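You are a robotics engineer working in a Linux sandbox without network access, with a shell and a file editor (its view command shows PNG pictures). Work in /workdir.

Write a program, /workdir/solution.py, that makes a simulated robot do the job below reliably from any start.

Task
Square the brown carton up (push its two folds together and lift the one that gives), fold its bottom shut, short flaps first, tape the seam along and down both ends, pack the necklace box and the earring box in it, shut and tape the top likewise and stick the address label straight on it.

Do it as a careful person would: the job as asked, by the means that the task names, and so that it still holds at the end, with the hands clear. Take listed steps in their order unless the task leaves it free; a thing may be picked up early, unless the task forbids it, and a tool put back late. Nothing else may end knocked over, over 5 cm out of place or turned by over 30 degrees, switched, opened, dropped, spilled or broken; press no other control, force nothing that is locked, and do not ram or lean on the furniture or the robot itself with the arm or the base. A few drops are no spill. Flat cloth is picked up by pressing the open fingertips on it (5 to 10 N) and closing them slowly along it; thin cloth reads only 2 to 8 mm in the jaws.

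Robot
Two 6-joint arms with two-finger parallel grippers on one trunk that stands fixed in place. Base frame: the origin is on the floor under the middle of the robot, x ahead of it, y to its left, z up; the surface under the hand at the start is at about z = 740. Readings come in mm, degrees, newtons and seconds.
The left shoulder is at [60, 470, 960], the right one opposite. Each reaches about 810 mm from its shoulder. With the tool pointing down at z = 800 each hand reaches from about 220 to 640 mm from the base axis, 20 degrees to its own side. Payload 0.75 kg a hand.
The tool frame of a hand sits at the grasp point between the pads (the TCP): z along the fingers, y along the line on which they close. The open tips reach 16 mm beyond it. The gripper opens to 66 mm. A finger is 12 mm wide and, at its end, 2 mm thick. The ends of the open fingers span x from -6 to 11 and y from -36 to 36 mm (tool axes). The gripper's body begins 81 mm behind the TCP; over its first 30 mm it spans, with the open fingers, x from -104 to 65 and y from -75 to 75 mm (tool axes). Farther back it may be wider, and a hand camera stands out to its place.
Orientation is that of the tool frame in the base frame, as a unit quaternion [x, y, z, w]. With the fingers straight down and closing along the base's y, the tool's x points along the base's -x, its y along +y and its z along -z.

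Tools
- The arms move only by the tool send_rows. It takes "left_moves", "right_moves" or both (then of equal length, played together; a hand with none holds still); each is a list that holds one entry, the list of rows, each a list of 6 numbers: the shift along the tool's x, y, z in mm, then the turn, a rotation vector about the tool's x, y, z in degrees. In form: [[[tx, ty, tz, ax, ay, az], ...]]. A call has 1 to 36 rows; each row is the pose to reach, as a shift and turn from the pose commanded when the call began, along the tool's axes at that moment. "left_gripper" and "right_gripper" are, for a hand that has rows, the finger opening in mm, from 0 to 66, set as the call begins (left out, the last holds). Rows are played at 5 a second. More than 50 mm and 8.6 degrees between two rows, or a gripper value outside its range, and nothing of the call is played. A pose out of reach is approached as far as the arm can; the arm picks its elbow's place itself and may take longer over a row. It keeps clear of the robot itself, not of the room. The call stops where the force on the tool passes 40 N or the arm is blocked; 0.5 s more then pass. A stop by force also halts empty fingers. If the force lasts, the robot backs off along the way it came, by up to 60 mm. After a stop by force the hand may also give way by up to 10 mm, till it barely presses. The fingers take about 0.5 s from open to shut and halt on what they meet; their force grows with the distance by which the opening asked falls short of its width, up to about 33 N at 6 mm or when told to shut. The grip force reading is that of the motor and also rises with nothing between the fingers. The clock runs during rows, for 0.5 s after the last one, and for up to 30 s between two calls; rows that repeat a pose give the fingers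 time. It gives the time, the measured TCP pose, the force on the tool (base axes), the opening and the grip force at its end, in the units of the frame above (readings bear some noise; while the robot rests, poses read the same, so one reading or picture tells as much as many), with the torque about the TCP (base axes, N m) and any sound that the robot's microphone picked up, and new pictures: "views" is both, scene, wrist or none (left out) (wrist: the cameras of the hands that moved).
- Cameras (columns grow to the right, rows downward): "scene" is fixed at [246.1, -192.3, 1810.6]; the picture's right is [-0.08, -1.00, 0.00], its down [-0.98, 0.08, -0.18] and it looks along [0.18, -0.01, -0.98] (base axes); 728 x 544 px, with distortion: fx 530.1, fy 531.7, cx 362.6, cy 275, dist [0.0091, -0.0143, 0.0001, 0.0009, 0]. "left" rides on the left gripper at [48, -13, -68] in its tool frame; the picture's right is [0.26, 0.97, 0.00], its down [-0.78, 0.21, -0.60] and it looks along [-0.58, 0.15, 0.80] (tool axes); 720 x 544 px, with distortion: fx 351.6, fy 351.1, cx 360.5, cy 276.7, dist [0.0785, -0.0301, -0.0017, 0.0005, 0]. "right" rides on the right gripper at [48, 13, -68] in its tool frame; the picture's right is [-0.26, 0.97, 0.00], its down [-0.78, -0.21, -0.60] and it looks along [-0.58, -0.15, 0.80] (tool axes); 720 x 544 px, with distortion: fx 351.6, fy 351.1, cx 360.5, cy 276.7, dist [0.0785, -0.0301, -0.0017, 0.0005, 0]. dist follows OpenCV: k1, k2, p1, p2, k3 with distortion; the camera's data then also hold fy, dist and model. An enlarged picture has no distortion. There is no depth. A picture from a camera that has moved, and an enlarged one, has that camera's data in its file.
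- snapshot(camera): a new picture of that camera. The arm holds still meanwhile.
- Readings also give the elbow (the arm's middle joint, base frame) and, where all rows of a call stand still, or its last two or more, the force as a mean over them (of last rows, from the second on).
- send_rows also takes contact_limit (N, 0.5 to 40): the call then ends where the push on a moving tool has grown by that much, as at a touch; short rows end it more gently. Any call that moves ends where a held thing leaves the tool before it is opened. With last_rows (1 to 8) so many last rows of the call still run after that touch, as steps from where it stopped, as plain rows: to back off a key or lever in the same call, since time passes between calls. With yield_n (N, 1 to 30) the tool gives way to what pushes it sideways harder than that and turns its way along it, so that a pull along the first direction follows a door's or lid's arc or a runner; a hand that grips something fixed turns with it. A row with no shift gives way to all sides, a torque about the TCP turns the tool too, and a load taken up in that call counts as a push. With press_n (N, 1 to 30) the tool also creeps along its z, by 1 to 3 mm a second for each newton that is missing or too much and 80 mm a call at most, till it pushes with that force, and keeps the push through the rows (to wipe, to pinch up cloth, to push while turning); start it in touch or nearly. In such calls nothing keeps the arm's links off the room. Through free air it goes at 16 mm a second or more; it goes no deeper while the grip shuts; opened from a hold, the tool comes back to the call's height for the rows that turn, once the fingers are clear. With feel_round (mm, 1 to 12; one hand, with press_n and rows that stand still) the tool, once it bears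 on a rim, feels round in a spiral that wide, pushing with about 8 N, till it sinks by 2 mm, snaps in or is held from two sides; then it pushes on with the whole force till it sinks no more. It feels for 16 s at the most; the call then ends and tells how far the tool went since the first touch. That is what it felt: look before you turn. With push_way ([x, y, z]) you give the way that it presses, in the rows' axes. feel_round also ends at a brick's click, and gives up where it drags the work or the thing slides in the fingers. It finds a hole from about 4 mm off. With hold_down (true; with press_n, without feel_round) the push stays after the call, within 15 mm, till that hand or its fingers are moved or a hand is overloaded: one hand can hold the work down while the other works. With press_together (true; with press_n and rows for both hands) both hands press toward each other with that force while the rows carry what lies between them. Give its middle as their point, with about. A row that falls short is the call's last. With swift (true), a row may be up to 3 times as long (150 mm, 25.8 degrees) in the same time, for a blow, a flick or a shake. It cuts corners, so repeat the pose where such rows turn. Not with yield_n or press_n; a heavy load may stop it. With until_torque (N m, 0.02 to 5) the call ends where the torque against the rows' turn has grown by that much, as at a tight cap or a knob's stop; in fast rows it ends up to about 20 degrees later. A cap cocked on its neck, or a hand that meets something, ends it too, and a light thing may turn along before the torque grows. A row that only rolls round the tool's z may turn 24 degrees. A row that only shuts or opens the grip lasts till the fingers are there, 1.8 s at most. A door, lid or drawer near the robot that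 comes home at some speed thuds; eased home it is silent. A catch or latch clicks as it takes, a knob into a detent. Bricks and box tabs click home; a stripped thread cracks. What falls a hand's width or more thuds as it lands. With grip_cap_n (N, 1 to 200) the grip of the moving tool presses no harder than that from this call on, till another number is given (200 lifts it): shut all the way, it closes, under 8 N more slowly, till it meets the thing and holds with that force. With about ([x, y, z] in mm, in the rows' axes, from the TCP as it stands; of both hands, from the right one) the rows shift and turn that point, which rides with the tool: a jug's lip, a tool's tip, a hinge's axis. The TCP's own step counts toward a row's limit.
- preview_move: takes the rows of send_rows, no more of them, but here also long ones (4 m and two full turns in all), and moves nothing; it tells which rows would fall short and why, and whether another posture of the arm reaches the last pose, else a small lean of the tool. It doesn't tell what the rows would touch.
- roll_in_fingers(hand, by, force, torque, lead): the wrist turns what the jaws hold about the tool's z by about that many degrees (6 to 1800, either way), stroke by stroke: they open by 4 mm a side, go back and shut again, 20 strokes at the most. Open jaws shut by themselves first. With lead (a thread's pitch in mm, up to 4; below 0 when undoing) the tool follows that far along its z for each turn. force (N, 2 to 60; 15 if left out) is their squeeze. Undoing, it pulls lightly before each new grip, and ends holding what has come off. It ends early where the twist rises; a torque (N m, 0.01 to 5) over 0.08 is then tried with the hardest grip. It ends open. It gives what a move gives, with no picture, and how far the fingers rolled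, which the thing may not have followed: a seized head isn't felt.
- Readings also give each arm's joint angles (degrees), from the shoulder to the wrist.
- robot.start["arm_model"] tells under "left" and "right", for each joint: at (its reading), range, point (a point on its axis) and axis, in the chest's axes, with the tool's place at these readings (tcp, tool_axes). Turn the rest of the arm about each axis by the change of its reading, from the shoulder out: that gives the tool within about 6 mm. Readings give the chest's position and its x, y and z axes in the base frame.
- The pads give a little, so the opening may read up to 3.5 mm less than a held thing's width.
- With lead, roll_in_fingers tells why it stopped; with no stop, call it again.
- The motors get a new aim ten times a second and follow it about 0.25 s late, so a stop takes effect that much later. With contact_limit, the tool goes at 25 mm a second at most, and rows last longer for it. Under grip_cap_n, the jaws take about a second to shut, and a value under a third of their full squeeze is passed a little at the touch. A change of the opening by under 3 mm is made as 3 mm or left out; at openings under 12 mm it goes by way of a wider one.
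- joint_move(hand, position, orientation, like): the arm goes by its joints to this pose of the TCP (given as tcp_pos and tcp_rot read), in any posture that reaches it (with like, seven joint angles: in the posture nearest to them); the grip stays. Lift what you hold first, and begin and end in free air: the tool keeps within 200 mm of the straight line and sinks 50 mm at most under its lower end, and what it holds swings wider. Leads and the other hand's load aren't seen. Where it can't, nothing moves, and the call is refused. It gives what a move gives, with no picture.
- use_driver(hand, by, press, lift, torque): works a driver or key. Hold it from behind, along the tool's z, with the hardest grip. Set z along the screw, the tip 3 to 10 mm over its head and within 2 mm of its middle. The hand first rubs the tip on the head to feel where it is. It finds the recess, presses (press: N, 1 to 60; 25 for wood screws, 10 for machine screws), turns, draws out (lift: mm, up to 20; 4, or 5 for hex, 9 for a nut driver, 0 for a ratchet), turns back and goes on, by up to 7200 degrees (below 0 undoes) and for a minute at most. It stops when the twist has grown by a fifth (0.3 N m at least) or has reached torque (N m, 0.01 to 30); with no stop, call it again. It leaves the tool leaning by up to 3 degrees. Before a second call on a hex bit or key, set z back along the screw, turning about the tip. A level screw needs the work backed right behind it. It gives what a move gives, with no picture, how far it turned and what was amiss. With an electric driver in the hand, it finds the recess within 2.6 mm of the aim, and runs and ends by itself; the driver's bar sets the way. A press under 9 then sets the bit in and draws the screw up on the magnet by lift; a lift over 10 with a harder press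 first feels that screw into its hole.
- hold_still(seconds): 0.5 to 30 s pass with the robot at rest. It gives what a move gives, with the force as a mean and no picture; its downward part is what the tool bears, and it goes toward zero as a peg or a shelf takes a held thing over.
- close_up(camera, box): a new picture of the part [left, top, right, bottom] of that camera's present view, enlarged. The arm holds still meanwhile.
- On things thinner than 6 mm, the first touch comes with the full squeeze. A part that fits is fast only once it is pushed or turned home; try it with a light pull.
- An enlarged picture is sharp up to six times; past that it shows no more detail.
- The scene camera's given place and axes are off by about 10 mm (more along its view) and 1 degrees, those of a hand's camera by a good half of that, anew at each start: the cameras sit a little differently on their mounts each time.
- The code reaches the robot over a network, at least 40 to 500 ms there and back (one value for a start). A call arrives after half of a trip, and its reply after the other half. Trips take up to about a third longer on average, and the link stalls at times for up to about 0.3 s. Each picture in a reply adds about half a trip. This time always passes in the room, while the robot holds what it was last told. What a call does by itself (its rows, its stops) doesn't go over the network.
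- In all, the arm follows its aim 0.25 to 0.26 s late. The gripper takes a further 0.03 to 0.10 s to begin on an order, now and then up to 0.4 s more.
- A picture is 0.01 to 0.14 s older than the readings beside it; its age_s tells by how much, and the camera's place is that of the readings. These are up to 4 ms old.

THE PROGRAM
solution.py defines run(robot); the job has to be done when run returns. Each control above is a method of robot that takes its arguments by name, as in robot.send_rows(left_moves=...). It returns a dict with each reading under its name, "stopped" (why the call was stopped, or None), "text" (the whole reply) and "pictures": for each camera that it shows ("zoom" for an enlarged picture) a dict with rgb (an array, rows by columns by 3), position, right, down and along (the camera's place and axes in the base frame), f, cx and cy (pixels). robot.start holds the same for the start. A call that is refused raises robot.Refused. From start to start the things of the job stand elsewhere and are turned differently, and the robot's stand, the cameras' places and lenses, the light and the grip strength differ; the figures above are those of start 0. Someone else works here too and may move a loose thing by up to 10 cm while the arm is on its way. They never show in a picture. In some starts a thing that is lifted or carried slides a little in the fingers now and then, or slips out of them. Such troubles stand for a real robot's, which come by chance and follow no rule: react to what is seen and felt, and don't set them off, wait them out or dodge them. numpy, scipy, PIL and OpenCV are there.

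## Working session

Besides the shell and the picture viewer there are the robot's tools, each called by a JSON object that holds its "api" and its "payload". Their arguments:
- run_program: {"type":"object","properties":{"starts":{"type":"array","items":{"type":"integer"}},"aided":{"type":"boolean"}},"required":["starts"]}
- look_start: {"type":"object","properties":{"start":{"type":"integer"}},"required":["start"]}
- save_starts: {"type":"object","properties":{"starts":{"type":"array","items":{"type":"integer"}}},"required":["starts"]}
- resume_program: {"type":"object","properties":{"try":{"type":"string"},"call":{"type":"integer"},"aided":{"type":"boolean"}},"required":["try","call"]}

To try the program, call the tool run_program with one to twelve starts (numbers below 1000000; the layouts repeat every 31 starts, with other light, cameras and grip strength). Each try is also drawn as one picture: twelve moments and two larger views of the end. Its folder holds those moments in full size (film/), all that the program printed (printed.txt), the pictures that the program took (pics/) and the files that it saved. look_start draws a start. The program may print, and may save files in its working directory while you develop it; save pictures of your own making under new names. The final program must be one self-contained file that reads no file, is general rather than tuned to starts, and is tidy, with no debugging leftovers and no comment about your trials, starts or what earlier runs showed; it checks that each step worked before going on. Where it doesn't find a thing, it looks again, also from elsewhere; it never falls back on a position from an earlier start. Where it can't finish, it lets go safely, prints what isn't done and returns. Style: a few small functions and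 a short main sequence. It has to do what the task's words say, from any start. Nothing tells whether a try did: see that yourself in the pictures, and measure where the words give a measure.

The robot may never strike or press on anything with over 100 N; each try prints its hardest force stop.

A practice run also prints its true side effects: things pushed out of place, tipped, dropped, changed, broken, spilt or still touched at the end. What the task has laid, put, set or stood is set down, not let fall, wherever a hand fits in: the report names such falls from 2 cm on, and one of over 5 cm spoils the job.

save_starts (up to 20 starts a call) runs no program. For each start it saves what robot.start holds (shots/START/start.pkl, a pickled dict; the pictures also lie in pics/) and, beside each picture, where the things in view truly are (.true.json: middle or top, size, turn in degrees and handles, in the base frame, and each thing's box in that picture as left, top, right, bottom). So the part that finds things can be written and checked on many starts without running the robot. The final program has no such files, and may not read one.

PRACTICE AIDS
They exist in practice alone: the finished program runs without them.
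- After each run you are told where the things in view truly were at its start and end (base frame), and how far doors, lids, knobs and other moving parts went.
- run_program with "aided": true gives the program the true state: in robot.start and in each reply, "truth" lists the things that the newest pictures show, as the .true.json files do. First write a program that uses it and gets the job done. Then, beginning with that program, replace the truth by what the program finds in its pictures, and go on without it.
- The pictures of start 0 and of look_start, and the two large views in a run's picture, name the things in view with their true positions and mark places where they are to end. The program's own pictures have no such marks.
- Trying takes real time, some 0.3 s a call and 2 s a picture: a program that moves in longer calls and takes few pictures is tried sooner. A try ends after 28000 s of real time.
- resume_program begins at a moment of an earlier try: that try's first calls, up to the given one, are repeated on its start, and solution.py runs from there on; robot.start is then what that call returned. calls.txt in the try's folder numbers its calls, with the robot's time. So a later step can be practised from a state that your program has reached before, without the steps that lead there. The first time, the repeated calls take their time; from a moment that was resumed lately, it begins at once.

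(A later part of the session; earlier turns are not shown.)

```bash
cd /workdir && cat src/s1_geometry.py src/s2_robot.py src/s3_room.py
```

```text
"""Square a flat carton, tape its bottom, pack two boxes, tape its top and label it.

Lengths are in mm, angles in degrees, forces in newtons. A pose is (position, rotation matrix) in the base frame.
"""
import copy
import itertools
from contextlib import suppress

import cv2
import numpy as np
from scipy.optimize import least_squares
from scipy.spatial.transform import Rotation

X, Y, Z = np.eye(3)
TABLE = 740


class Trouble(Exception):
    """A step can't go on as planned."""


class NoWay(Trouble):
    """An arm can't reach a pose, or not without touching something."""


class Dropped(Trouble):
    """What a hand held has left its fingers."""


class Lost(Trouble):
    """A thing isn't where or how it was expected."""


# ---------------------------------------------------------------- geometry

def sin(deg):
    return np.sin(np.radians(deg))


def cos(deg):
    return np.cos(np.radians(deg))


def wrap(deg, period=360):
    return (deg + period / 2) % period - period / 2


def norm(v):
    return np.linalg.norm(v)


def unit(v):
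    return np.asarray(v, float) / norm(v)


def heading(v):
    return np.degrees(np.arctan2(v[1], v[0]))


def cross(a, b):
    return np.array([a[1] * b[2] - a[2] * b[1], a[2] * b[0] - a[0] * b[2], a[0] * b[1] - a[1] * b[0]])


def rx(deg):
    c, s = cos(deg), sin(deg)
    return np.array([[1, 0, 0], [0, c, -s], [0, s, c]])


def ry(deg):
    c, s = cos(deg), sin(deg)
    return np.array([[c, 0, s], [0, 1, 0], [-s, 0, c]])


def rz(deg):
    c, s = cos(deg), sin(deg)
    return np.array([[c, -s, 0], [s, c, 0], [0, 0, 1]])


def frame(z, y):
    """Axes with this z, and a y as near to the given one as can be."""
    z = unit(z)
    y = unit(y - z * np.dot(y, z))
    return np.column_stack([cross(y, z), y, z])


def angle_between(A, B):
    return np.degrees(np.arccos(np.clip((np.sum(A * B) - 1) / 2, -1, 1)))


def turn_between(A, B):
    return Rotation.from_matrix(A.T @ B).as_rotvec()


def between(a, b, t):
    return a[0] + (b[0] - a[0]) * t, a[1] @ Rotation.from_rotvec(turn_between(a[1], b[1]) * t).as_matrix()


def shifted(pose, by):
    return pose[0] + by, pose[1]


def wrench(force, lever):
    return np.r_[force, cross(lever, force) / 1000]


DOWN = frame(-Z, Y)


def aimed(bearing, dip, roll=0):
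    """A tool that points along the bearing and dips. Without roll it closes level and its motor is on top."""
    return rz(bearing) @ ry(dip - 90) @ DOWN @ rz(roll)


def tip_at(point, R, force=np.zeros(3), side=0):
    """Pose that puts the fingertips' end at the point, with the load of a force that acts on them there."""
    lever = R @ [4, side, 16]
    return point - lever, R, wrench(force, lever)


# ---------------------------------------------------------------- the arms' kinematics

SIDE = {'left': 1, 'right': -1}
UPPER_ARM, FOREARM, HAND = 305.9, 300.0, 199.8
LOWEST, HIGHEST = np.array([[-175., -104, 2, -175, -105, -175], [175, 70, 178, 175, 126, 175]])
FLANGE = ry(90)


def other(hand):
    return 'left' if hand == 'right' else 'right'


def shoulder(hand):
    return np.array([60., 470 * SIDE[hand], 960])


def chain(hand, q):
    """The tool's pose, the joints' axes and a point on each."""
    s, base = SIDE[hand], shoulder(hand)
    turret = rz(-s * q[0])
    elbow = base + turret @ ry(q[1] - 78.75)[:, 0] * UPPER_ARM
    fore = turret @ ry(q[1] + q[2] - 90)
    wrist = elbow + fore[:, 0] * FOREARM
    fork = fore @ rx(-s * q[3])
    R = fork @ ry(q[4]) @ rx(-s * q[5]) @ FLANGE
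    axes = np.array([-s * Z, turret[:, 1], turret[:, 1], -s * fore[:, 0], fork[:, 1], -s * R[:, 2]])
    return wrist + R[:, 2] * HAND, R, axes, np.array([base, base, elbow, wrist, wrist, wrist])


def forward(hand, q):
    return chain(hand, q)[:2]


def postures(hand, p, R):
    """The joint angles that reach a pose, with the wrist bent either way."""
    s = SIDE[hand]
    w = p - R[:, 2] * HAND - shoulder(hand)
    d = norm(w)
    if not 20 < d < UPPER_ARM + FOREARM - .5:
        return []
    bearing, rise = heading(w), np.degrees(np.arcsin(w[2] / d))
    upper = rise + np.degrees(np.arccos((UPPER_ARM ** 2 + d * d - FOREARM ** 2) / (2 * UPPER_ARM * d)))
    fore = rise - np.degrees(np.arccos((FOREARM ** 2 + d * d - UPPER_ARM ** 2) / (2 * FOREARM * d)))
    M = (rz(bearing) @ ry(-fore)).T @ R @ FLANGE.T
    a, b, c = heading([-M[2, 0], M[1, 0]]), np.degrees(np.arccos(np.clip(M[0, 0], -1, 1))), heading([M[0, 2], M[0, 1]])
    arm = [-s * bearing, 78.75 - upper, 11.25 + upper - fore]
    return [np.array(arm + [wrap(-s * (a + k)), sign * b, wrap(-s * (c + k))]) for k, sign in ((0, 1), (180, -1))]


def inverse(hand, pose, near):
    return min(postures(hand, *pose[:2]), key=lambda q: np.abs(q - near).sum(), default=None)


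def joint_margin(q):
    return -99 if q is None else min((q - LOWEST).min(), (HIGHEST - q).min(), q[2] - 12)


SAG = np.array([0, -.22, -.11, -.67, -.66, 0])
GIVE = np.array([.18, .18, .2, .75, .75, 2.3])
FRICTION, LOAD_FRICTION = np.array([[.17, .49, .12, .14, .17, .15], [0, .09, .09, 0, 0, 0]])


def joint_lag(hand, q, way, load):
    """How far the soft joints must be told beyond q, given the way they last moved and the load on the tool."""
    p, R, axes, points = chain(hand, q)
    _, _, elbow, wrist = points[:4]
    masses = ((.8, (points[0] + elbow) / 2, 2), (.3, elbow * .7 + wrist * .3, 3), (.4, elbow * .2 + wrist * .8, 4),
              (.15, wrist + R[:, 2] * 50, 5), (.55, p - R @ [10, 0, 105], 6))
    own = np.zeros(6)
    for mass, place, count in masses:
        own[:count] += mass * .00981 * (np.cross(place - points, -Z) * axes).sum(1)[:count]
    extra = np.cross(axes, p - points) @ load[:3] / 1000 + axes @ load[3:]
    return SAG * own - GIVE * extra + way * (FRICTION + LOAD_FRICTION * np.abs(own + extra))


# ---------------------------------------------------------------- moving and looking

class Arm:
    """An arm in true poses: its readings and commands are corrected for joint offsets, sag and friction."""

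    def __init__(self, hand):
        self.hand, self.command = hand, None
        self.offsets, self.mount, self.bias, self.way, self.load = np.zeros((5, 6))
        self.held, self.busy = None, False

    def read(self, reply):
        hand = self.hand
        self.told = np.array(reply[hand + '_tcp_pos']), Rotation.from_quat(reply[hand + '_tcp_rot']).as_matrix()
        coarse = np.delete(np.array(reply[hand + '_joint angles'], float), 2)
        fine = inverse(hand, self.told, coarse)
        self.q = (fine if fine is not None and np.abs(fine - coarse).max() < 1 else coarse) + self.offsets
        self.opening = reply[hand + '_opening']

    @property
    def pose(self):
        return forward(self.hand, self.q)

    @property
    def aim(self):
        return forward(self.hand, self.goal)

    def cargo(self):
        """What it holds, as boxes in the tool's frame."""
        return self.held.boxes() if self.held else []

    def order(self, q, load=np.zeros(6)):
        """Make q the goal and give the pose to command for it."""
        self.way = np.clip(self.way + (q - self.goal) / .15, -1, 1)
        self.goal, self.load = q, load
        if self.held:
            load = load + wrench(-Z * self.held.weight, self.aim[1] @ self.held.at(*self.held.middle))
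        return forward(self.hand, q - self.offsets + joint_lag(self.hand, q, self.way, load) + self.bias)


class Bot:
    """Both arms, the cameras and the microphone."""

    def __init__(self, robot):
        self.robot, self.sounds, self.scene_error, self.whole_views = robot, [], np.zeros(6), {}
        self.arms = {hand: Arm(hand) for hand in SIDE}
        self.left, self.right = self.arms.values()
        for arm in self.arms.values():
            arm.read(robot.start)

    def call(self, control, **arguments):
        try:
            reply = getattr(self.robot, control)(**arguments)
        except self.robot.Refused as refusal:
            raise NoWay(f'{control} was refused: {refusal}') from None
        if 'left_tcp_pos' in reply:
            for arm in self.arms.values():
                arm.read(reply)
        self.sounds += (reply.get('heard') or '').replace(',', ' ').split()
        return reply

    def jump(self, hand, q=None):
        """Go to q by the joints, or stay. Afterwards the commanded pose is known."""
        arm = self.arms[hand]
        arm.goal, arm.bias = arm.q, np.zeros(6)
        q = arm.q if q is None else q
        p, R = arm.command = arm.order(q)
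        try:
            self.call('joint_move', hand=hand, position=p.tolist(), like=np.insert(q - arm.offsets, 2, 0).tolist(),
                      orientation=Rotation.from_matrix(R).as_quat().tolist())
        except NoWay:
            arm.goal, arm.command = arm.q, arm.told

    def play(self, commands, grips=None):
        """Send commanded poses, a list for each hand that moves, in rows that the robot accepts."""
        rows = {hand: [self.arms[hand].command] for hand in commands}
        for step in zip(*commands.values()):
            pairs = [(row[-1], pose) for row, pose in zip(rows.values(), step)]
            parts = 1 + int(max(max(norm(a[0] - b[0]) / 48, angle_between(a[1], b[1]) / 8.2) for a, b in pairs))
            for row, (a, b) in zip(rows.values(), pairs):
                row += [between(a, b, (k + 1) / parts) for k in range(parts)]
        for first in range(1, max(map(len, rows.values()), default=0), 36):
            arguments = {hand + '_gripper': opening for hand, opening in (grips or {}).items()}
            for hand, row in rows.items():
                (p0, R0), poses = self.arms[hand].command, row[first:first + 36]
                arguments[hand + '_moves'] = [[[*R0.T @ (p - p0), *np.degrees(turn_between(R0, R))] for p, R in poses]]
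            try:
                stop = self.call('send_rows', **arguments)['stopped']
            except NoWay as refusal:
                stop = str(refusal)
            if stop:
                for hand in SIDE:
                    self.jump(hand)
                raise (Dropped if 'left the tool' in stop else Trouble)(stop.split(';')[0])
            for hand, row in rows.items():
                self.arms[hand].command = row[first:first + 36][-1]

    def follow(self, paths, speed=20, turn=5):
        """Move straight through poses, at so many mm and degrees a row. A pose's third part is its expected load."""
        last = {hand: (*self.arms[hand].aim, self.arms[hand].load, self.arms[hand].goal) for hand in paths}
        steps = {hand: [] for hand in paths}
        for stage in zip(*paths.values()):
            pairs = [(last[hand], (*pose, np.zeros(6))[:3]) for hand, pose in zip(paths, stage)]
            parts = max(max(norm(a[0] - b[0]) / speed, angle_between(a[1], b[1]) / turn, norm(a[2] - b[2]) / 2)
                        for a, b in pairs)
            for hand, (a, b) in zip(paths, pairs):
                q = a[3]
                for t in np.linspace(0, 1, int(parts) + 2)[1:]:
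                    q = inverse(hand, between(a, b, t), q)
                    if q is None or (q < LOWEST).any() or (q > HIGHEST).any():
                        raise NoWay(f'the {hand} hand does not reach {b[0].round()}')
                    steps[hand].append((q, a[2] + (b[2] - a[2]) * t))
                last[hand] = (*b, q)
        self.play({hand: [self.arms[hand].order(*step) for step in way] for hand, way in steps.items()})

    def go(self, hand, *poses, **pace):
        self.follow({hand: poses}, **pace)

    def swing(self, goals, grips=None):
        """Move each hand's joints evenly to its goal."""
        rows = 1
        for hand, q in goals.items():
            poses = [forward(hand, step) for step in np.linspace(self.arms[hand].goal, q, 13)]
            rows = max(rows, *(12 * max(norm(a[0] - b[0]) / 34, angle_between(a[1], b[1]) / 6.5)
                               for a, b in zip(poses, poses[1:])))
        ways = {hand: [*np.linspace(self.arms[hand].goal, q, int(rows) + 2)[1:], q] for hand, q in goals.items()}
        self.play({hand: [self.arms[hand].order(q) for q in way] for hand, way in ways.items()}, grips)

    def grip(self, hand, opening):
        self.play({hand: [self.arms[hand].command] * 2}, {hand: opening})

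    def wait(self, seconds):
        self.call('hold_still', seconds=seconds)

    def settle(self, hand, within=1.2):
        """In free air, take out what the joints still lack of their goal."""
        arm = self.arms[hand]
        for _ in range(3):
            miss = arm.goal - arm.q
            if norm(arm.aim[0] - arm.pose[0]) < within and np.abs(miss).max() < .6:
                return
            large = np.abs(miss) > .06
            arm.bias = arm.bias + np.where(large & (miss * arm.way > 0), miss * .9, 0)
            arm.way = np.where(large, np.sign(miss), arm.way)
            self.play({hand: [arm.order(arm.goal, arm.load)] * 2})

    def view(self, camera='scene', box=None):
        if box is None:
            picture = self.call('snapshot', camera=camera)['pictures'][camera]
        else:
            picture = self.call('close_up', camera=camera, box=[int(v) for v in box])['pictures']['zoom']
        arm = self.arms.get(camera)
        view = View(picture, camera, arm and arm.q - arm.offsets)
        view.eye = view.corrected(*((arm.offsets, arm.mount) if arm else (None, self.scene_error)))
        view.arms = {hand: (arm.q, arm.opening) for hand, arm in self.arms.items()}
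        if box is None:
            self.whole_views[camera] = view
        return view


class View:
    """A picture, freed of distortion, and its camera. The eye is the camera's true place and axes."""

    def __init__(self, picture, camera, q):
        self.camera, self.q = camera, q
        self.K = np.array([[picture['f'], 0, picture['cx']], [0, picture.get('fy', picture['f']), picture['cy']], Z])
        self.rgb = cv2.undistort(picture['rgb'], self.K, np.array(picture.get('dist', np.zeros(5)), float))
        self.size = np.array(self.rgb.shape[1::-1])
        axes = Rotation.from_matrix(np.column_stack([picture[k] for k in ('right', 'down', 'along')])).as_matrix()
        self.eye = self.told = np.array(picture['position'], float), axes

    def corrected(self, offsets, mount):
        place, axes = self.told
        if self.q is None:
            return place + mount[:3], Rotation.from_rotvec(np.radians(mount[3:])).as_matrix() @ axes
        (p0, R0), (p1, R1) = forward(self.camera, self.q), forward(self.camera, self.q + offsets)
        return p1 + R1 @ (R0.T @ (place - p0) + mount[:3]), R1 @ rx(mount[3]) @ ry(mount[4]) @ R0.T @ axes

    def pixels(self, points, eye=None):
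        place, axes = eye or self.eye
        seen = (np.asarray(points, float) - place) @ axes @ self.K.T
        return np.clip(seen[..., :2] / np.maximum(seen[..., 2:], 1e-3), -1e4, 1e4)

    def rays(self, pixels, eye=None):
        return np.column_stack([pixels, np.ones(len(pixels))]) @ np.linalg.inv(self.K).T @ (eye or self.eye)[1].T

    def on_plane(self, pixels, point, normal=Z, eye=None):
        place, rays = (eye or self.eye)[0], self.rays(pixels, eye)
        return place + rays * ((point - place) @ normal / (rays @ normal))[:, None]

    def sample(self, points, image=None):
        """The picture, or a map of its size, at a grid of points in the room."""
        return cv2.remap(self.rgb if image is None else image, self.pixels(points).astype(np.float32), None, cv2.INTER_LINEAR)

    def box_round(self, points):
        uv = self.pixels(points)
        return np.r_[np.clip(uv.min(0), 0, self.size - 40), np.clip(uv.max(0), 40, self.size)]


# ---------------------------------------------------------------- keeping clear of things

class Box:
    def __init__(self, centre, R, size):
        self.centre, self.R, self.half = np.asarray(centre, float), R, np.asarray(size, float) / 2

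    @property
    def yaw(self):
        return heading(self.R[:, 0])

    def at(self, x, y, z):
        return self.centre + self.R @ [x, y, z]

    def but(self, **changes):
        new = copy.copy(self)
        vars(new).update(changes)
        return new

    def moved(self, p, R):
        return self.but(centre=p + R @ self.centre, R=R @ self.R)

    def seen_from(self, p, R):
        return self.moved(-R.T @ p, R.T)

    def grown(self, by):
        return self.but(half=self.half + by)

    def spots(self, shares):
        return self.centre + (shares * self.half) @ self.R.T

    def skin(self, step=1e3):
        """Points on its surface; without a step, its corners."""
        grid = np.stack(np.meshgrid(*[np.linspace(-1, 1, int(2 * h / step) + 2) for h in self.half]), -1).reshape(-1, 3)
        return self.spots(grid[np.abs(grid).max(1) > .999])


def span(low, high):
    return Box(np.add(low, high) / 2, np.eye(3), np.abs(np.subtract(high, low)))


def rod(a, b, width):
    return Box((a + b) / 2, frame(b - a, np.array([.1, .2, 1])), (width, width, norm(b - a)))


def gaps(points, boxes, radii=0):
    """How far balls round the points keep from each box."""
    local = points @ np.hstack([box.R for box in boxes]) - np.concatenate([box.centre @ box.R for box in boxes])
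    beyond = (np.abs(local) - np.concatenate([box.half for box in boxes])).reshape(len(points), -1, 3)
    outside = np.maximum(beyond, 0)
    depth = np.minimum(np.maximum(np.maximum(beyond[..., 0], beyond[..., 1]), beyond[..., 2]), 0)
    return (np.sqrt(np.einsum('ijk,ijk->ij', outside, outside)) + depth - np.reshape(radii, (-1, 1))).min(0)


PLATFORM = span((-400, -650, 633), (175, 650, 835))
GRIPPER = [span((-22, -75, -103), (22, 75, -81)), span((-104, -22, -111), (-22, 22, -96)),
           span((-125, -22, -145), (-22, 22, -111)), span((22, -24, -92), (65, 24, -66)),
           span((-32, -32, -200), (32, 32, -103))]
GRIPPER_SKIN = np.vstack([box.skin(14) for box in GRIPPER])
FINGER = np.linspace(np.linspace([(-1, 0, 16), (-1, 2, 16)], [(9, 0, 16), (9, 2, 16)], 3),
                     np.linspace([(-34, 4, -62), (-34, 33, -62)], [(31, 4, -62), (31, 33, -62)], 3), 8).reshape(-1, 3)
SWEEP = np.array([10, 9, 7, 3.5, 3.5, 2.5])


def arm_boxes(hand, q, opening):
    p, R, _, points = chain(hand, q)
    w = opening / 2
    fingers = [span((-34, -w - 33, -81), (31, w + 33, -25)), span((-17, -w - 17, -25), (20, w + 17, 16))]
    return [box.moved(p, R) for box in GRIPPER + fingers] + [rod(*points[2:4], 76), rod(*points[1:3], 80)]


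def clearances(hand, q, opening, room, load=None, touching=False):
    """How far the arm and its load keep from each box. Touching, the fingertips may go somewhat into them."""
    p, R, _, points = chain(hand, q)
    finger = FINGER + Y * opening / 2
    slack = -18 * np.clip((finger[:, 2] + 50) / 66, 0, 1) * touching
    hard = GRIPPER_SKIN if load is None else np.vstack([GRIPPER_SKIN, load])
    links = np.vstack([np.linspace(points[3], points[2], 9), np.linspace(points[2], points[1], 7)[1:5]])
    balls = np.vstack([p + np.vstack([finger, finger * [1, -1, 1], hard]) @ R.T, links])
    return gaps(balls, room, np.r_[slack, slack, np.zeros(len(hard)), np.full(len(links), 42)])


def trace(hand, poses, q):
    """Joint angles through the poses, from q on, or None where the arm can't follow smoothly."""
    way = []
    for last, pose in zip(poses[:1] + poses, poses):
        parts = 1 + int(angle_between(last[1], pose[1]) / 15)
        for k in range(1, parts + 1):
            new = inverse(hand, pose if k == parts else between(last, pose, k / parts), q)
            if joint_margin(new) < 2 or new[4] * np.sign(q[4]) < 12 or np.abs(new - q).max() > 60:
                return None
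            q = new
        way.append(q)
    return way


class Plan:
    """Of the options (key: poses) for a hand, the one that leaves most room. Rooms: one for all poses, or one each."""

    def __init__(self, hand, options, opening, rooms, load=None, bar=-25, cost=lambda *key: 0):
        self.hand, self.opening, self.score, self.joints = hand, opening, bar, None
        for key, poses in options.items():
            for first in postures(hand, *poses[0][:2]):
                way = trace(hand, poses, first)
                score = self.rate(way, rooms if isinstance(rooms[0], list) else [rooms] * len(poses), load, cost(*key))
                if score > self.score:
                    self.score, self.key, self.poses, self.joints = score, key, poses, way
        if self.joints is None:
            raise NoWay(f'the {hand} hand has no room to work')

    def rate(self, way, rooms, load, cost):
        if way is None:
            return -np.inf
        cost += max(max(0, 20 - joint_margin(q)) * .6 + max(0, 25 - abs(q[4])) * .5 for q in way)
        cost += .03 * np.abs(np.diff(way, axis=0)).sum() + .02 * abs(way[0][3])
        score = 30 - cost
        for q, room in list(zip(way, rooms))[::-1]:
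            if score > self.score:
                score = min(score, clearances(self.hand, q, self.opening, room, load, True).min() - cost)
        return score

    def boxes(self):
        return [box for q in self.joints for box in arm_boxes(self.hand, q, self.opening)]


def route(hand, a, b, opening, room, load=None):
    """Joint angles to pass on a free way from a to b."""
    ends = [(q, clearances(hand, q, opening, room, load) - 3) for q in (a, b)]

    def free(u, v):
        for t in sorted(np.linspace(0, 1, int(np.abs(v - u) @ SWEEP / 30) + 2)[1:], key=lambda t: abs(t - .6)):
            q = u + (v - u) * t
            need = np.minimum(25, np.minimum(*(gap + np.abs(q - end) @ SWEEP * .04 for end, gap in ends)))
            if (clearances(hand, q, opening, room, load) < need).any():
                return False
        return True

    def raised(q, by):
        up = inverse(hand, shifted(forward(hand, q), by * Z), q)
        if joint_margin(up) > 2 and np.abs(up - q).max() < 60:
            return up
        return np.clip(q - [0, by / 8, 0, 0, 0, 0], LOWEST + 2, HIGHEST - 2)

    for via in [[]] + [[raised(q, by) for q in qs] for by in (60, 130, 220) for qs in ((a,), (b,), (a, b))]:
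        if all(free(u, v) for u, v in zip([a] + via, via + [b])):
            return via + [b]
    way = random_route(a, b, free)
    if way is None:
        raise NoWay(f'the {hand} arm has no free way')
    short = []
    while len(way) > 1:
        way = way[next(i for i in range(len(way) - 1, 0, -1) if i == 1 or free(way[0], way[i])):]
        short.append(way[0])
    return short


def random_route(a, b, free):
    """Grow trees of free steps from both ends till they meet."""
    rng, trees = np.random.default_rng(0), ([[a]], [[b]])

    def nearest(tree, q):
        return min(tree, key=lambda way: np.abs(way[-1] - q) @ SWEEP)

    for k in range(1500):
        aim = a + (b - a) * rng.random() + rng.normal([0, -15, 0, 0, 0, 0], [25, 25, 25, 40, 35, 40])
        aim = np.clip(aim, LOWEST + 3, HIGHEST - 3)
        way = nearest(trees[k % 2], aim)
        step = aim - way[-1]
        q = way[-1] + step * min(1, rng.choice([60, 200, 500]) / (np.abs(step) @ SWEEP))
        if free(way[-1], q):
            trees[k % 2].append(way + [q])
            rest = nearest(trees[1 - k % 2], q)
            if free(q, rest[-1]):
                return (way + [q] + rest[::-1])[::1 - 2 * (k % 2)]
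    return None


def bulk(arm):
    """An arm and what it holds, as boxes in the room."""
    return arm_boxes(arm.hand, arm.goal, arm.opening) + [box.moved(*arm.aim) for box in arm.cargo()]


def skin(boxes, step=20):
    return np.vstack([box.skin(step) for box in boxes])


def travel(bot, hand, q, room, opening=None):
    """Take an arm to q, clear of the room and of the other arm."""
    arm, room = bot.arms[hand], room + bulk(bot.arms[other(hand)])
    load = skin(arm.cargo()) if arm.held else None
    for via in route(hand, arm.goal, q, arm.opening if opening is None else opening, room, load):
        bot.swing({hand: via}, None if opening is None else {hand: opening})
    if np.abs(arm.q - q).max() > 12:
        bot.jump(hand, q)


def rise(bot, hands, height):
    """Lift hands straight up, or also toward their shoulders as far as their reach asks."""
    def above(arm):
        home = unit((shoulder(arm.hand) - arm.aim[0]) * [1, 1, 0])
        poses = [shifted(arm.aim, Z * height + home * back) for back in range(0, 96, 12)]
        return next((pose for pose in poses if joint_margin(inverse(arm.hand, pose, arm.goal)) > 4), arm.aim)

    bot.follow({hand: [above(bot.arms[hand])] for hand in hands}, speed=12)
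```

```bash
cd /workdir && cat src/s5_vision.py src/s6_things.py src/s7_senses.py
```

```text
# ---------------------------------------------------------------- fitting a thing's sketch to pictures

DIRECTIONS = 12
COLOURS = ['ribbed', 'teal', 'pink', 'red', 'white', 'brown']
CUBE_EDGES = np.array([[np.roll([(-1, a, b), (1, a, b)], k, 1) for a in (-1, 1) for b in (-1, 1)] for k in range(3)])


def ramp(value, low, high):
    return np.clip((value - low) / (high - low), 0, 1)


def colour_maps(rgb):
    """For each pixel, from 0 to 1, how well it has each of the colours."""
    image = cv2.GaussianBlur(rgb.astype(np.float32), (0, 0), 1) + 4
    top = image.max(2)
    r, g, b = np.moveaxis(image, 2, 0) / top
    grey = ramp(np.minimum(np.minimum(r, g), b), .62, .76)
    pink = ramp(r + b - 2 * g, .03, .1) * ramp(r - b, -.1, -.03) * ramp(b, .5, .6) * ramp(top, 90, 130)
    return {'teal': ramp(g - r, .1, .25) * ramp(g, .72, .82), 'pink': pink, 'white': grey * ramp(top, 130, 180) * (1 - pink),
            'red': ramp(r - g, .45, .55) * ramp(g - b, .22, .14),
            'brown': ramp(r - b, .17, .27) * ramp(g - b, .05, .11) * ramp(r - g, .5, .4)}


def edge_maps(rgb):
    """For each pixel, from 0 to 1, how clearly an edge runs there in each direction; last, a ribbed edge of card."""
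    r, g, b = np.moveaxis(np.log(cv2.GaussianBlur(rgb.astype(np.float32), (0, 0), .8) + 15), 2, 0)
    image = cv2.merge([(r + g + b) / 3, 2 * (r - g), 1.5 * (g - b)])
    across, down = (cv2.Sobel(image, cv2.CV_32F, i, 1 - i, scale=1 / 8) for i in (1, 0))
    x, y = np.meshgrid(*[np.arange(-7, 8)] * 2)
    maps = []
    for angle in np.arange(DIRECTIONS) * 180 / DIRECTIONS:
        c, s = float(cos(angle)), float(sin(angle))
        kernel = np.exp(-(x * c + y * s) ** 2 / 24 - (y * c - x * s) ** 2 / .5)
        kernel = np.where(kernel > .13, kernel, 0)[np.ix_(kernel.max(1) > .13, kernel.max(0) > .13)]
        slope = cv2.filter2D(cv2.addWeighted(down, c, across, -s, 0), -1, kernel / kernel.sum())
        maps.append(np.sqrt(cv2.transform(slope * slope, np.ones((1, 3)))))
    strongest = cv2.dilate(np.max(maps, 0), np.ones((5, 5))) + .006
    ribbed = ramp(np.sqrt(np.abs(cv2.cornerMinEigenVal(r, 7))), .04, .18)
    return [(strength / strongest) ** 2 for strength in maps] + [ribbed]


def covered(view, boxes=()):
    """Mask of the pixels that the arms and these boxes take, or that show nothing."""
    shapes = [box.skin(60) for box in boxes]
    for hand, (q, opening) in view.arms.items():
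        p, R = forward(hand, q)
        shapes += [p + (FINGER + Y * opening / 2) * [1.05, side, 1] @ R.T for side in (1, -1)]
        if hand != view.camera:
            parts = arm_boxes(hand, q, opening)
            shapes += [box.grown(8).skin(60) for box in parts[:5]] + [box.grown(22).skin(60) for box in parts[7:]]
    mask = (view.rgb.max(2) == 0).astype(np.uint8)
    for points in shapes:
        points = points[(points - view.eye[0]) @ view.eye[1][:, 2] > 8]
        if len(points) > 2:
            cv2.fillConvexPoly(mask, cv2.convexHull(view.pixels(points).astype(np.int32)), 1)
    mask[[0, -1]] = mask[:, [0, -1]] = 1
    return cv2.dilate(mask, np.ones((9, 9))) > 0


class Evidence:
    """A view as maps that speak for (above 0) or against (below 0) an edge or a colour at each pixel."""

    def __init__(self, view, hiding=()):
        self.view, self.open, self.stacks = view, ~covered(view, hiding), {}
        colours = colour_maps(view.rgb)
        self.edges = [edges * 1.5 - .3 for edges in edge_maps(view.rgb)]
        self.colours = [2 * colours[colour] - 1 for colour in COLOURS[1:]]

    def maps(self, slack):
        """All maps in hundredths, with their edges widened by so many pixels."""
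        if slack not in self.stacks:
            wide = [cv2.dilate(edges, np.ones((2 * slack + 1,) * 2)) for edges in self.edges]
            if slack:
                wide = [edges - max(0, cv2.mean(edges, self.open.view(np.uint8))[0]) for edges in wide]
            self.stacks[slack] = np.array([image * self.open * 100 for image in wide + self.colours], np.int8).ravel()
        return self.stacks[slack]

    def seen_from(self, p, R):
        """The same, with its camera given in another frame."""
        new = copy.copy(self)
        new.view = copy.copy(self.view)
        new.view.eye = R.T @ (self.view.eye[0] - p), R.T @ self.view.eye[1]
        return new


class Sketch:
    """A thing's look: solids that may hide its other parts, its edges, and patches (points, colour, weight)."""

    def __init__(self, solids, lines, patches, step=6):
        starts, ends = np.array(lines, float).transpose(1, 0, 2)
        lengths = np.linalg.norm(ends - starts, axis=1)
        counts = 1 + (lengths / step).astype(int)
        line = np.repeat(np.arange(len(counts)), counts)
        ways = ((ends - starts) / lengths[:, None])[line]
        along = np.concatenate([np.arange(.5, count) for count in counts]) * (lengths / counts)[line]
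        rows = [np.c_[starts[line] + ways * along[:, None], ways, np.tile([-1, 1], (len(line), 1))]]
        rows = np.vstack(rows + [np.c_[points, np.tile([0, 0, 0, COLOURS.index(colour), weight * len(line) / len(points)], (len(points), 1))]
                                 for points, colour, weight in patches])
        self.solids, self.points, self.ways = solids, rows[:, :3], rows[:, 3:6]
        self.colours, self.weights = rows[:, 6].astype(int), rows[:, 7]

    def moved(self, p, R):
        new = copy.copy(self)
        new.points, new.ways, new.solids = p + self.points @ R.T, self.ways @ R.T, [box.moved(p, R) for box in self.solids]
        return new

    def marks(self, view, place, most=9999):
        """The points that face the view with the thing at a place (x, y, yaw): where, their map and their weight."""
        R, origin = rz(place[2]), np.r_[place[:2], 0]
        keep = np.linspace(0, len(self.points) - 1, min(most, len(self.points))).astype(int)
        keep = keep[in_sight((view.eye[0] - origin) @ R, self.points[keep], self.solids)]
        points = origin + self.points[keep] @ R.T
        run = view.pixels(points + self.ways[keep] @ R.T) - view.pixels(points)
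        direction = np.round(heading(run.T) * DIRECTIONS / 180).astype(int) % DIRECTIONS
        weights = self.weights[keep]
        return points, np.where(self.colours[keep] < 0, direction, DIRECTIONS + self.colours[keep]), weights


def box_lines(box):
    return box.spots(CUBE_EDGES[box.half > 2.5].reshape(-1, 2, 3)).tolist()


def ring(points):
    return list(zip(points, np.roll(points, 1, 0)))


def rectangle(x0, x1, y0, y1, z):
    return ring([(x0, y0, z), (x1, y0, z), (x1, y1, z), (x0, y1, z)])


def circle(x, y, z, radius, count=36):
    return np.array([(x + radius * cos(a), y + radius * sin(a), z) for a in np.arange(count) * 360 / count])


def area(x0, x1, y0, y1, z, step=10):
    return np.array([(x, y, z) for x in np.linspace(x0, x1, int((x1 - x0) / step) + 2)
                     for y in np.linspace(y0, y1, int((y1 - y0) / step) + 2)])


def in_sight(eye, points, solids):
    free = np.ones(len(points), bool)
    for box in solids:
        start = box.R.T @ (points - box.centre).T
        way = (box.R.T @ (eye - box.centre))[:, None] - start + 1e-9
        middle, half = -start / way, np.abs(np.maximum(box.half - .3, .01)[:, None] / way)
        free &= np.maximum((middle - half).max(0), 0) > (middle + half).min(0)
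    return free


def agreement(evidence, sketch, place, shifts=np.zeros((1, 2)), slack=0, most=9999):
    """For each shift of the place, the sum of what a view says for the sketch; and the weight of all that faces it."""
    view = evidence.view
    points, kinds, weights = sketch.marks(view, place, most)
    if not len(points):
        return np.zeros(len(shifts)), 1
    lens = view.eye[1] @ view.K.T
    seen, moves = ((points - view.eye[0]) @ lens).astype(np.float32), (shifts @ lens[:2]).astype(np.float32)
    u, v, depth = (seen[:, k] + moves[:, k, None] for k in range(3))
    (width, height), depth = view.size, np.maximum(depth, 1)
    u, v = (np.clip(w / depth + .5, 0, size - 1).astype(np.int32) for w, size in ((u, width), (v, height)))
    maps = evidence.maps(min(int(slack * view.K[0, 0] / norm(view.eye[0] - points.mean(0))), 8))
    return maps[(kinds * height + v) * width + u] @ weights / 100, np.abs(weights).sum() + 1e-9


def scan(evidences, sketch, place, reach, turn, step, turn_step, most=9999):
    """Scores on a grid of places round the given one, best first."""
    def grid(half, step):
        return np.arange(-int(half / step), int(half / step) + 1) * step

    shifts = np.array([(x, y) for x in grid(reach[0], step) for y in grid(reach[1], step)], float)
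    rows = []
    for yaw in place[2] + grid(turn, turn_step):
        sums = [agreement(e, sketch, (*place[:2], yaw), shifts, step * .7, most) for e in evidences]
        score = sum(total for total, _ in sums) / sum(weight for _, weight in sums)
        rows.append(np.column_stack([place[:2] + shifts, np.full(len(shifts), yaw), score]))
    rows = np.vstack(rows)
    return rows[np.argsort(-rows[:, 3])]


def locate(evidences, sketch, place, reach, turn, step=5):
    """The place (x, y, yaw) within reach and turn of the given one where the sketch fits best, or is near and as good."""
    def worth(row):
        return row[..., 3] - .04 * ramp(np.linalg.norm(row[..., :2] - place[:2], axis=-1), 12, 30)

    per_mm = np.degrees(1 / np.abs(sketch.points[:, :2] - sketch.points[:, :2].mean(0)).max()) * 1.3
    rows = scan(evidences, sketch, np.array(place, float), np.broadcast_to(reach, 2), turn, step, step * per_mm, 360)
    found = []
    while len(rows) and len(found) < 4:
        best = rows[worth(rows).argmax()]
        rows = rows[np.abs(rows[:, :3] - best[:3]) @ [1, 1, 1 / per_mm] > 3 * step]
        for half, fine in ((step, step / 3.5), (step / 3.4, .4)):
            best = scan(evidences, sketch, best[:3], (half, half), min(turn, half * per_mm), fine, fine * per_mm)[0]
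        found.append(best)
    return max(found, key=worth)[:3]


def judge(evidences, sketch, place):
    """How well what is seen of the sketch fits, and what share of it is seen."""
    said, seen, whole = np.zeros(3)
    for evidence in evidences:
        total, weight = agreement(evidence, sketch, place, slack=2)
        points, _, weights = sketch.marks(evidence.view, place)
        u, v = np.clip(evidence.view.pixels(points) + .5, 0, evidence.view.size - 1).astype(int).T
        said, seen, whole = said + total[0], seen + np.abs(weights) @ evidence.open[v, u], whole + weight
    return said / max(seen, 1e-9), seen / whole * len(evidences)


# ---------------------------------------------------------------- the things of the job

LONG, WIDE, TALL, FLAP, CARD = 210, 150, 101, 75, 3.5
TOP, END = (TALL + CARD) / 2, LONG / 2 + CARD
SHORT_FLAPS, LONG_FLAPS = (0, 2), (1, 3)
ROLLER = np.array([141.5, -48.5, 0])


class Thing(Box):
    """Something with a level x axis. Its parts, as boxes, and its look are given in its own frame."""
    weight, middle = 0, (0, 0, 0)

    @property
    def place(self):
        return np.r_[self.centre[:2], self.yaw]

    def placed(self, place, lift=0):
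        return self.but(centre=np.r_[place[:2], self.centre[2] + lift], R=rz(place[2] - self.yaw) @ self.R)

    def boxes(self):
        return [part.moved(self.centre, self.R) for part in self.parts()]

    def sketch(self, *focus):
        home = self.placed((0, 0, 0))
        return self.look(*focus).moved(home.centre, home.R)

    def shaped(self, evidences):
        """The same, in the shape that fits the views best."""
        return self

    def variants(self):
        """The ways that it may lie after a mishap."""
        return [self]


class Item(Thing):
    """A small box to be packed, with its x along its length."""

    def __init__(self, name, size, colour):
        super().__init__((0, 0, TABLE + size[2] / 2), np.eye(3), size)
        self.name, self.colour = name, colour

    def parts(self):
        return [span(-self.half, self.half)]

    def look(self):
        a, b, c = self.half - [5, 5, 0]
        return Sketch(self.parts(), box_lines(self.parts()[0]), [(area(-a, a, -b, b, c), self.colour, .7)], 4)

    def variants(self):
        a, b, c = sorted(2 * self.half, reverse=True)
        return [Item(self.name, size, self.colour).placed(self.place) for size in ((a, b, c), (a, c, b))]


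class Label(Thing):
    name = 'label'

    def __init__(self, centre, R):
        super().__init__(centre, R, (90, 60, 0))

    def parts(self):
        return [span(-self.half, self.half)]

    def look(self):
        return Sketch([], rectangle(-45, 45, -30, 30, 0), [(area(-42, 42, -27, 27, 0), 'white', .5)], 4)


class Feeder(Thing):
    """The label feeder, with its origin in the middle of the label and its x from the label's free end inward."""
    name = 'label feeder'

    def __init__(self):
        super().__init__((0, 0, TABLE + 75), np.eye(3), (190, 120, 0))

    def parts(self):
        return [span((-21, -60, -75), (97, 60, 0)), span((-45, -30, -4), (-21, 30, 0))]

    def look(self):
        body = span((-12, -60, -75), (97, 60, -1))
        rim = np.vstack([area(0, 90, y, y + 16, 0) for y in (-54, 38)] + [area(54, 90, -30, 30, 0)])
        return Sketch([body], box_lines(body) + rectangle(-45, 45, -30, 30, 0) * 2,
                      [(area(-10, 40, -25, 25, 0), 'white', .2), (rim, 'white', -.2)], 4)


class Gun(Thing):
    """The tape gun on its side, with its x from the handle to the roller."""
    name, weight, middle = 'tape gun', 4.5, (10, 0, 0)

    def __init__(self):
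        super().__init__((0, 0, TABLE + 29), np.eye(3), (307, 125, 58))

    def parts(self):
        return [span((-153, -30, -17), (-27, -6, 17)), span((-14, -44, -29), (92, 61, 29)), span((90, -60, -29), (153, -20, 29))]

    def look(self):
        handle = span((-153, -30, -15), (-27, -6, 15))
        roll = [Box((39, 8.8, 1), rz(turn), (90, 52, 48)) for turn in (0, 60, 120)]
        rims = [(39, 8.8, 25, 52.5), (39, 8.8, -23, 52.5), (39, 8.8, 25, 36), (*ROLLER[:2], 25, 12, 12), (*ROLLER[:2], -25, 12, 12)]
        faces = [(-90 + x, -18 + 12 * cos(a), 15 * sin(a)) for x in range(-55, 56, 10) for a in (0, 90, 180, 270)]
        return Sketch([handle] + roll, box_lines(handle) + [line for rim in rims for line in ring(circle(*rim))],
                      [(np.array(faces), 'red', .3), (circle(39, 8.8, 25, 26), 'red', .15)], 4)

    def variants(self):
        return [Gun().but(R=rx(roll)).placed(self.place) for roll in (0, 180)]


class Carton(Thing):
    """x runs along the seam and z out of the end that is in work. Sides 0 and 2 are the short walls, at +x and -x.

    shear is the angle between the walls; upper and lower are the flaps' angles at +z and -z, 0 when open, 90 when shut.
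    """
    name = 'carton'

    def __init__(self):
        super().__init__((0, 0, 0), rx(90), (LONG, WIDE, TALL + 2 * FLAP))
        self.upper, self.lower, self.shear = (0, 0, 0, 0), (0, 0, 0, 0), 2

    @property
    def lying(self):
        return abs(self.R[2, 1]) > .7

    @property
    def shut(self):
        return min(self.upper[1::2]) > 75

    def folded(self, sides, angle):
        return self.but(upper=tuple(angle if side in sides else old for side, old in enumerate(self.upper)))

    def turned_over(self):
        return self.but(R=rz(self.yaw), upper=(0,) * 4, lower=(90,) * 4).resting()

    def variants(self):
        if self.lower[0]:
            return [self, self.but(upper=(50,) * 4)]
        lying, standing = (self.but(R=rz(self.yaw) @ rx(roll)).resting() for roll in (90, 0))
        if min(self.upper) > 70:
            return [standing, self.but(R=rz(self.yaw) @ rx(-90)).resting(), self.turned_over(), standing.folded(LONG_FLAPS, 30)]
        if self.lying:
            return [lying.but(shear=shear).resting() for shear in (2, 25, 50, 75, 95)] + [standing.but(shear=90)]
        return [standing, standing.but(upper=(50,) * 4), lying]

    def resting(self):
        """The same, on the table."""
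        lowest = min(box.centre[2] - np.abs(box.R[2]) @ box.half for box in self.boxes())
        return self.placed(self.place, TABLE - lowest)

    def wall(self, side):
        """A wall's middle, its axes with x outward, and its width, in the carton's frame."""
        short, lean = side in SHORT_FLAPS, self.shear - 90
        axes = rz(90 * side + lean * short)
        inner = rz(90 * side) @ X * LONG / 2 if short else rz(90 * side + lean) @ X * WIDE / 2
        return inner + axes[:, 0] * CARD / 2, axes, WIDE if short else LONG

    def flap(self, side, angle, end=1):
        """A flap's hinge and its axes, x outward and z toward its free edge, in the carton's frame."""
        middle, axes, _ = self.wall(side)
        return middle + Z * end * (TALL / 2 - CARD * (side in SHORT_FLAPS)), axes @ rx(90 - 90 * end) @ ry(-angle)

    def on_flap(self, side, angle, out, along, up):
        hinge, axes = self.flap(side, angle)
        return self.at(*hinge + axes @ [out, along, up])

    def plate(self, side, angle, end=1):
        hinge, axes = self.flap(side, angle, end)
        return Box(hinge + axes[:, 2] * FLAP / 2, axes, (CARD, self.wall(side)[2] - 6, FLAP))

    def parts(self):
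        walls = [Box(*self.wall(side)[:2], (CARD, self.wall(side)[2], TALL - 2 * CARD * (side in SHORT_FLAPS))) for side in range(4)]
        return walls + [self.plate(side, angle, end) for end, angles in ((1, self.upper), (-1, self.lower))
                        for side, angle in enumerate(angles) if angle is not None]

    def look(self, side=None):
        """The whole carton, or one of its upper flaps."""
        parts = self.parts()
        shown = parts if side is None else [self.plate(side, self.upper[side])]
        spots, rim = np.array(list(itertools.product((-1, 1), (-.6, .6), (-.5, .5)))), np.linspace((0, -1, 1), (0, 1, 1), 20)
        return Sketch(parts, [line for box in shown for line in box_lines(box)],
                      [(np.vstack([box.spots(spots) for box in shown]), 'brown', .25),
                       (np.vstack([box.spots(rim) for box in shown[-8:]]), 'ribbed', .25 if side is None else .6)], 7)

    def shaped(self, evidences):
        carton = self
        if max(self.upper + self.lower) < 30:
            shears = set(np.clip(self.shear + np.arange(-12, 13, 2), 2, 135))
            carton = max((self.but(shear=shear).resting() for shear in shears), key=lambda each: score(evidences, each))
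        for side in range(0 if self.lying else 4):
            def worth(angle):
                sketch = carton.folded([side], angle).sketch(side)
                said = sum(agreement(evidence, sketch, self.place)[0][0] for evidence in evidences)
                return said / sketch.weights.sum() - .002 * abs(angle - self.upper[side])

            angles = np.clip(self.upper[side] + np.arange(-48, 49, 3), -45, 130 if side in SHORT_FLAPS else 92)
            carton = carton.folded([side], max(set(angles), key=worth))
        return carton


def score(evidences, thing):
    sketch = thing.sketch()
    sums = [agreement(evidence, sketch, thing.place) for evidence in evidences]
    return sum(total[0] for total, _ in sums) / sum(weight for _, weight in sums)


def fit(evidences, guess, reach, turn):
    """The thing near the guess, in place and shape, that fits the views best."""
    rough = guess.placed(locate(evidences, guess.sketch(), guess.place, reach, turn))
    thing = rough.shaped(evidences)
    return thing if thing is rough else thing.placed(locate(evidences, thing.sketch(), thing.place, 5, 3))
# ---------------------------------------------------------------- knowing where things are

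WATCH = {hand: postures(hand, *eye_pose(hand, np.array([215, 410 * s - 25, 1240]), (430, -70, 860), 0, 21))[0]
         for hand, s in SIDE.items()}
ITEMS = [Item('necklace box', (120, 50, 30), 'teal'), Item('earring box', (70, 50, 34), 'pink')]
SURROUNDINGS = [PLATFORM, span((175, -900, 640), (1100, 1100, TABLE)), span((745, -900, TABLE), (1100, 1100, 860))]


def table_edges(views):
    """x of the wooden table's front edge and y of its left edge: the last lines along which it gets much brighter."""
    def step(ahead, along, point):
        grid = np.array([[point(a, b) for b in along] for a in ahead], float)
        changes = []
        for view in views:
            colour = np.log(view.sample(grid) + 15.)
            colour[view.sample(grid, (~covered(view)).astype(np.uint8)) == 0] = np.nan
            changes.append(colour[4:] - colour[:-4])
        changes = np.ma.masked_invalid(np.concatenate(changes, 1))
        change = np.ma.median(changes, 1).filled(0) @ [2, 0, -1] * ramp(changes.count(1).min(1), 0, 25)
        return ahead[np.flatnonzero(change >= max(.15, change.max() * .45)).max(initial=0)]

    front = step(range(172, 380, 3), range(-450, 150, 8), lambda x, y: (x, y, TABLE))
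    return front, step(range(460, 150, -3), range(front + 20, 800, 6), lambda y, x: (x, y, TABLE))


class Job:
    """The robot and what it knows of the things round it."""

    def __init__(self, robot):
        self.bot, self.things, self.fixed, self.packed, self.retries = Bot(robot), {}, list(SURROUNDINGS), set(), 0
        self.gun_home = self.label = None

    @property
    def carton(self):
        return self.things['carton']

    def room(self, *without):
        return self.fixed + [box for name, thing in self.things.items() if name not in without for box in thing.boxes()]

    def withdraw(self, hands=SIDE):
        """Take those of the hands that are free to where they watch the work."""
        for arm in map(self.bot.arms.get, hands):
            if not arm.busy and not arm.held and np.abs(arm.goal - WATCH[arm.hand]).max() > 2:
                travel(self.bot, arm.hand, WATCH[arm.hand], self.room())

    def evidence(self, views, thing):
        top = skin(thing.boxes(), 1e3)[:, 2].max()
        hiding = [box for name, near in self.things.items() for box in near.boxes()
                  if name != thing.name and box.centre[2] > top]
        hiding += [box.moved(*arm.pose) for arm in self.bot.arms.values() for box in arm.cargo() if arm.held.name != thing.name]
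        return [Evidence(view, hiding) for view in views]

    def look_at(self, thing):
        """Evidence from enlarged pictures of all cameras that have the thing in view."""
        corners, views = skin(thing.boxes(), 1e3), []
        margin = max(30, 125 - thing.half[0])
        region = np.vstack([corners + [x, y, 0] for x in (-margin, margin) for y in (-margin, margin)])
        for camera, view in self.bot.whole_views.items():
            if camera in SIDE:
                if isinstance(self.bot.arms[camera].held, Gun) and not isinstance(thing, Gun):
                    continue
                (p, R), (offset, mount), view = self.bot.arms[camera].pose, camera_mount(camera), copy.copy(view)
                view.eye = p + R @ offset, R @ mount
            pixels = view.pixels(skin(thing.boxes(), 30))
            if ((pixels > 0) & (pixels < view.size)).all(1).mean() > .2:
                views.append(self.bot.view(camera, view.box_round(region)))
        return self.evidence(views, thing)

    def measure(self, *guesses):
        """Look for a thing round its guessed places and shapes, and keep the one that fits best."""
        for _ in range(3):
            evidences = self.look_at(guesses[0])
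            thing = best_fit(evidences, guesses, 110, 35)
            if norm(thing.place[:2] - guesses[0].place[:2]) < 30:
                break
            guesses = [thing]
        quality, seen = judge(evidences, thing.sketch(), thing.place)
        if quality < .33 or seen < .4:
            raise Lost(f'the {thing.name} is not seen')
        self.things[thing.name] = thing
        return thing

    def peer(self, hand, target, places):
        """Turn a hand's camera on the target from the first of the places that it reaches well."""
        options = {(rank, roll): [eye_pose(hand, place, target, roll)] for rank, place in enumerate(places) for roll in range(-150, 181, 30)}
        travel(self.bot, hand, Plan(hand, options, 66, self.room(), cost=lambda rank, _: rank * 5).joints[0], self.room(), 66)

    def search(self, *guesses, reach=200, turn=180):
        """Look for a thing all over the table; failing that, with each free hand from nearer by."""
        self.withdraw()
        views, target = [self.bot.view(camera) for camera in ('scene', *SIDE)], guesses[0].centre
        free = [hand for hand, arm in self.bot.arms.items() if not arm.busy and not arm.held]
        for hand in [None] + sorted(free, key=lambda hand: norm(shoulder(hand) - target)):
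            with suppress(Lost, NoWay):
                if hand:
                    self.withdraw()
                    home = unit((shoulder(hand) - target) * [1, 1, 0])
                    self.peer(hand, target, [np.r_[(target + home * back)[:2], 1150] for back in range(60, 400, 60)])
                    views += [self.bot.view(hand), self.bot.view()]
                return self.measure(best_fit(self.evidence(views, guesses[0]), guesses, reach, turn))
        raise Lost(f'the {guesses[0].name} was not found')

    def survey(self):
        self.withdraw()
        self.front, self.left_edge = table_edges([self.bot.view(camera) for camera in ('scene', *SIDE)])
        self.fixed.append(span((175, self.left_edge + 50, TABLE), (1100, 1100, 830)))
        self.search(Feeder().placed((570, self.left_edge - 170, 0)), turn=75)
        self.search(Gun().placed((490, -480, 0)), turn=60)
        for item in ITEMS:
            self.search(item.placed((self.front + 160, self.left_edge - 170, 0)), turn=90)
        self.search(Carton().resting().placed((470, -200, -90)))


def best_fit(evidences, guesses, reach, turn):
    return max((fit(evidences, guess, reach, turn) for guess in guesses), key=lambda thing: score(evidences, thing))


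def engage(job, name, planner):
    """Take hands to the starts of their plans for a thing and look again. Gives the thing and the plans, fitted to it."""
    for _ in range(3):
        before = job.things[name]
        plans = planner(before)
        job.withdraw([hand for hand in SIDE if all(plan.hand != hand for plan in plans)])
        for plan in plans:
            travel(job.bot, plan.hand, plan.joints[0], job.room(), plan.opening)
        now = job.measure(before)
        if norm(now.place[:2] - before.place[:2]) < 12 and abs(now.yaw - before.yaw) < 4:
            turn = rz(now.yaw - before.yaw)
            for plan in plans:
                plan.poses = [(now.centre + turn @ (p - before.centre), turn @ R, *load) for p, R, *load in plan.poses]
            return now, *plans
    raise Trouble(f'the {name} does not keep still')


def push_flaps(job, plans):
    job.bot.follow({plan.hand: plan.poses[1:] for plan in plans}, speed=8)
    if any(norm(arm.aim[0] - arm.pose[0]) > 20 for arm in job.bot.arms.values()):
        raise Trouble('a flap does not give way')


def leave(job, hands, *expected, height=70):
    """Take the hands away and see what has become of the thing."""
    rise(job.bot, hands, height)
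    job.things[expected[0].name] = expected[0]
    job.withdraw()
    return job.measure(*expected)
```

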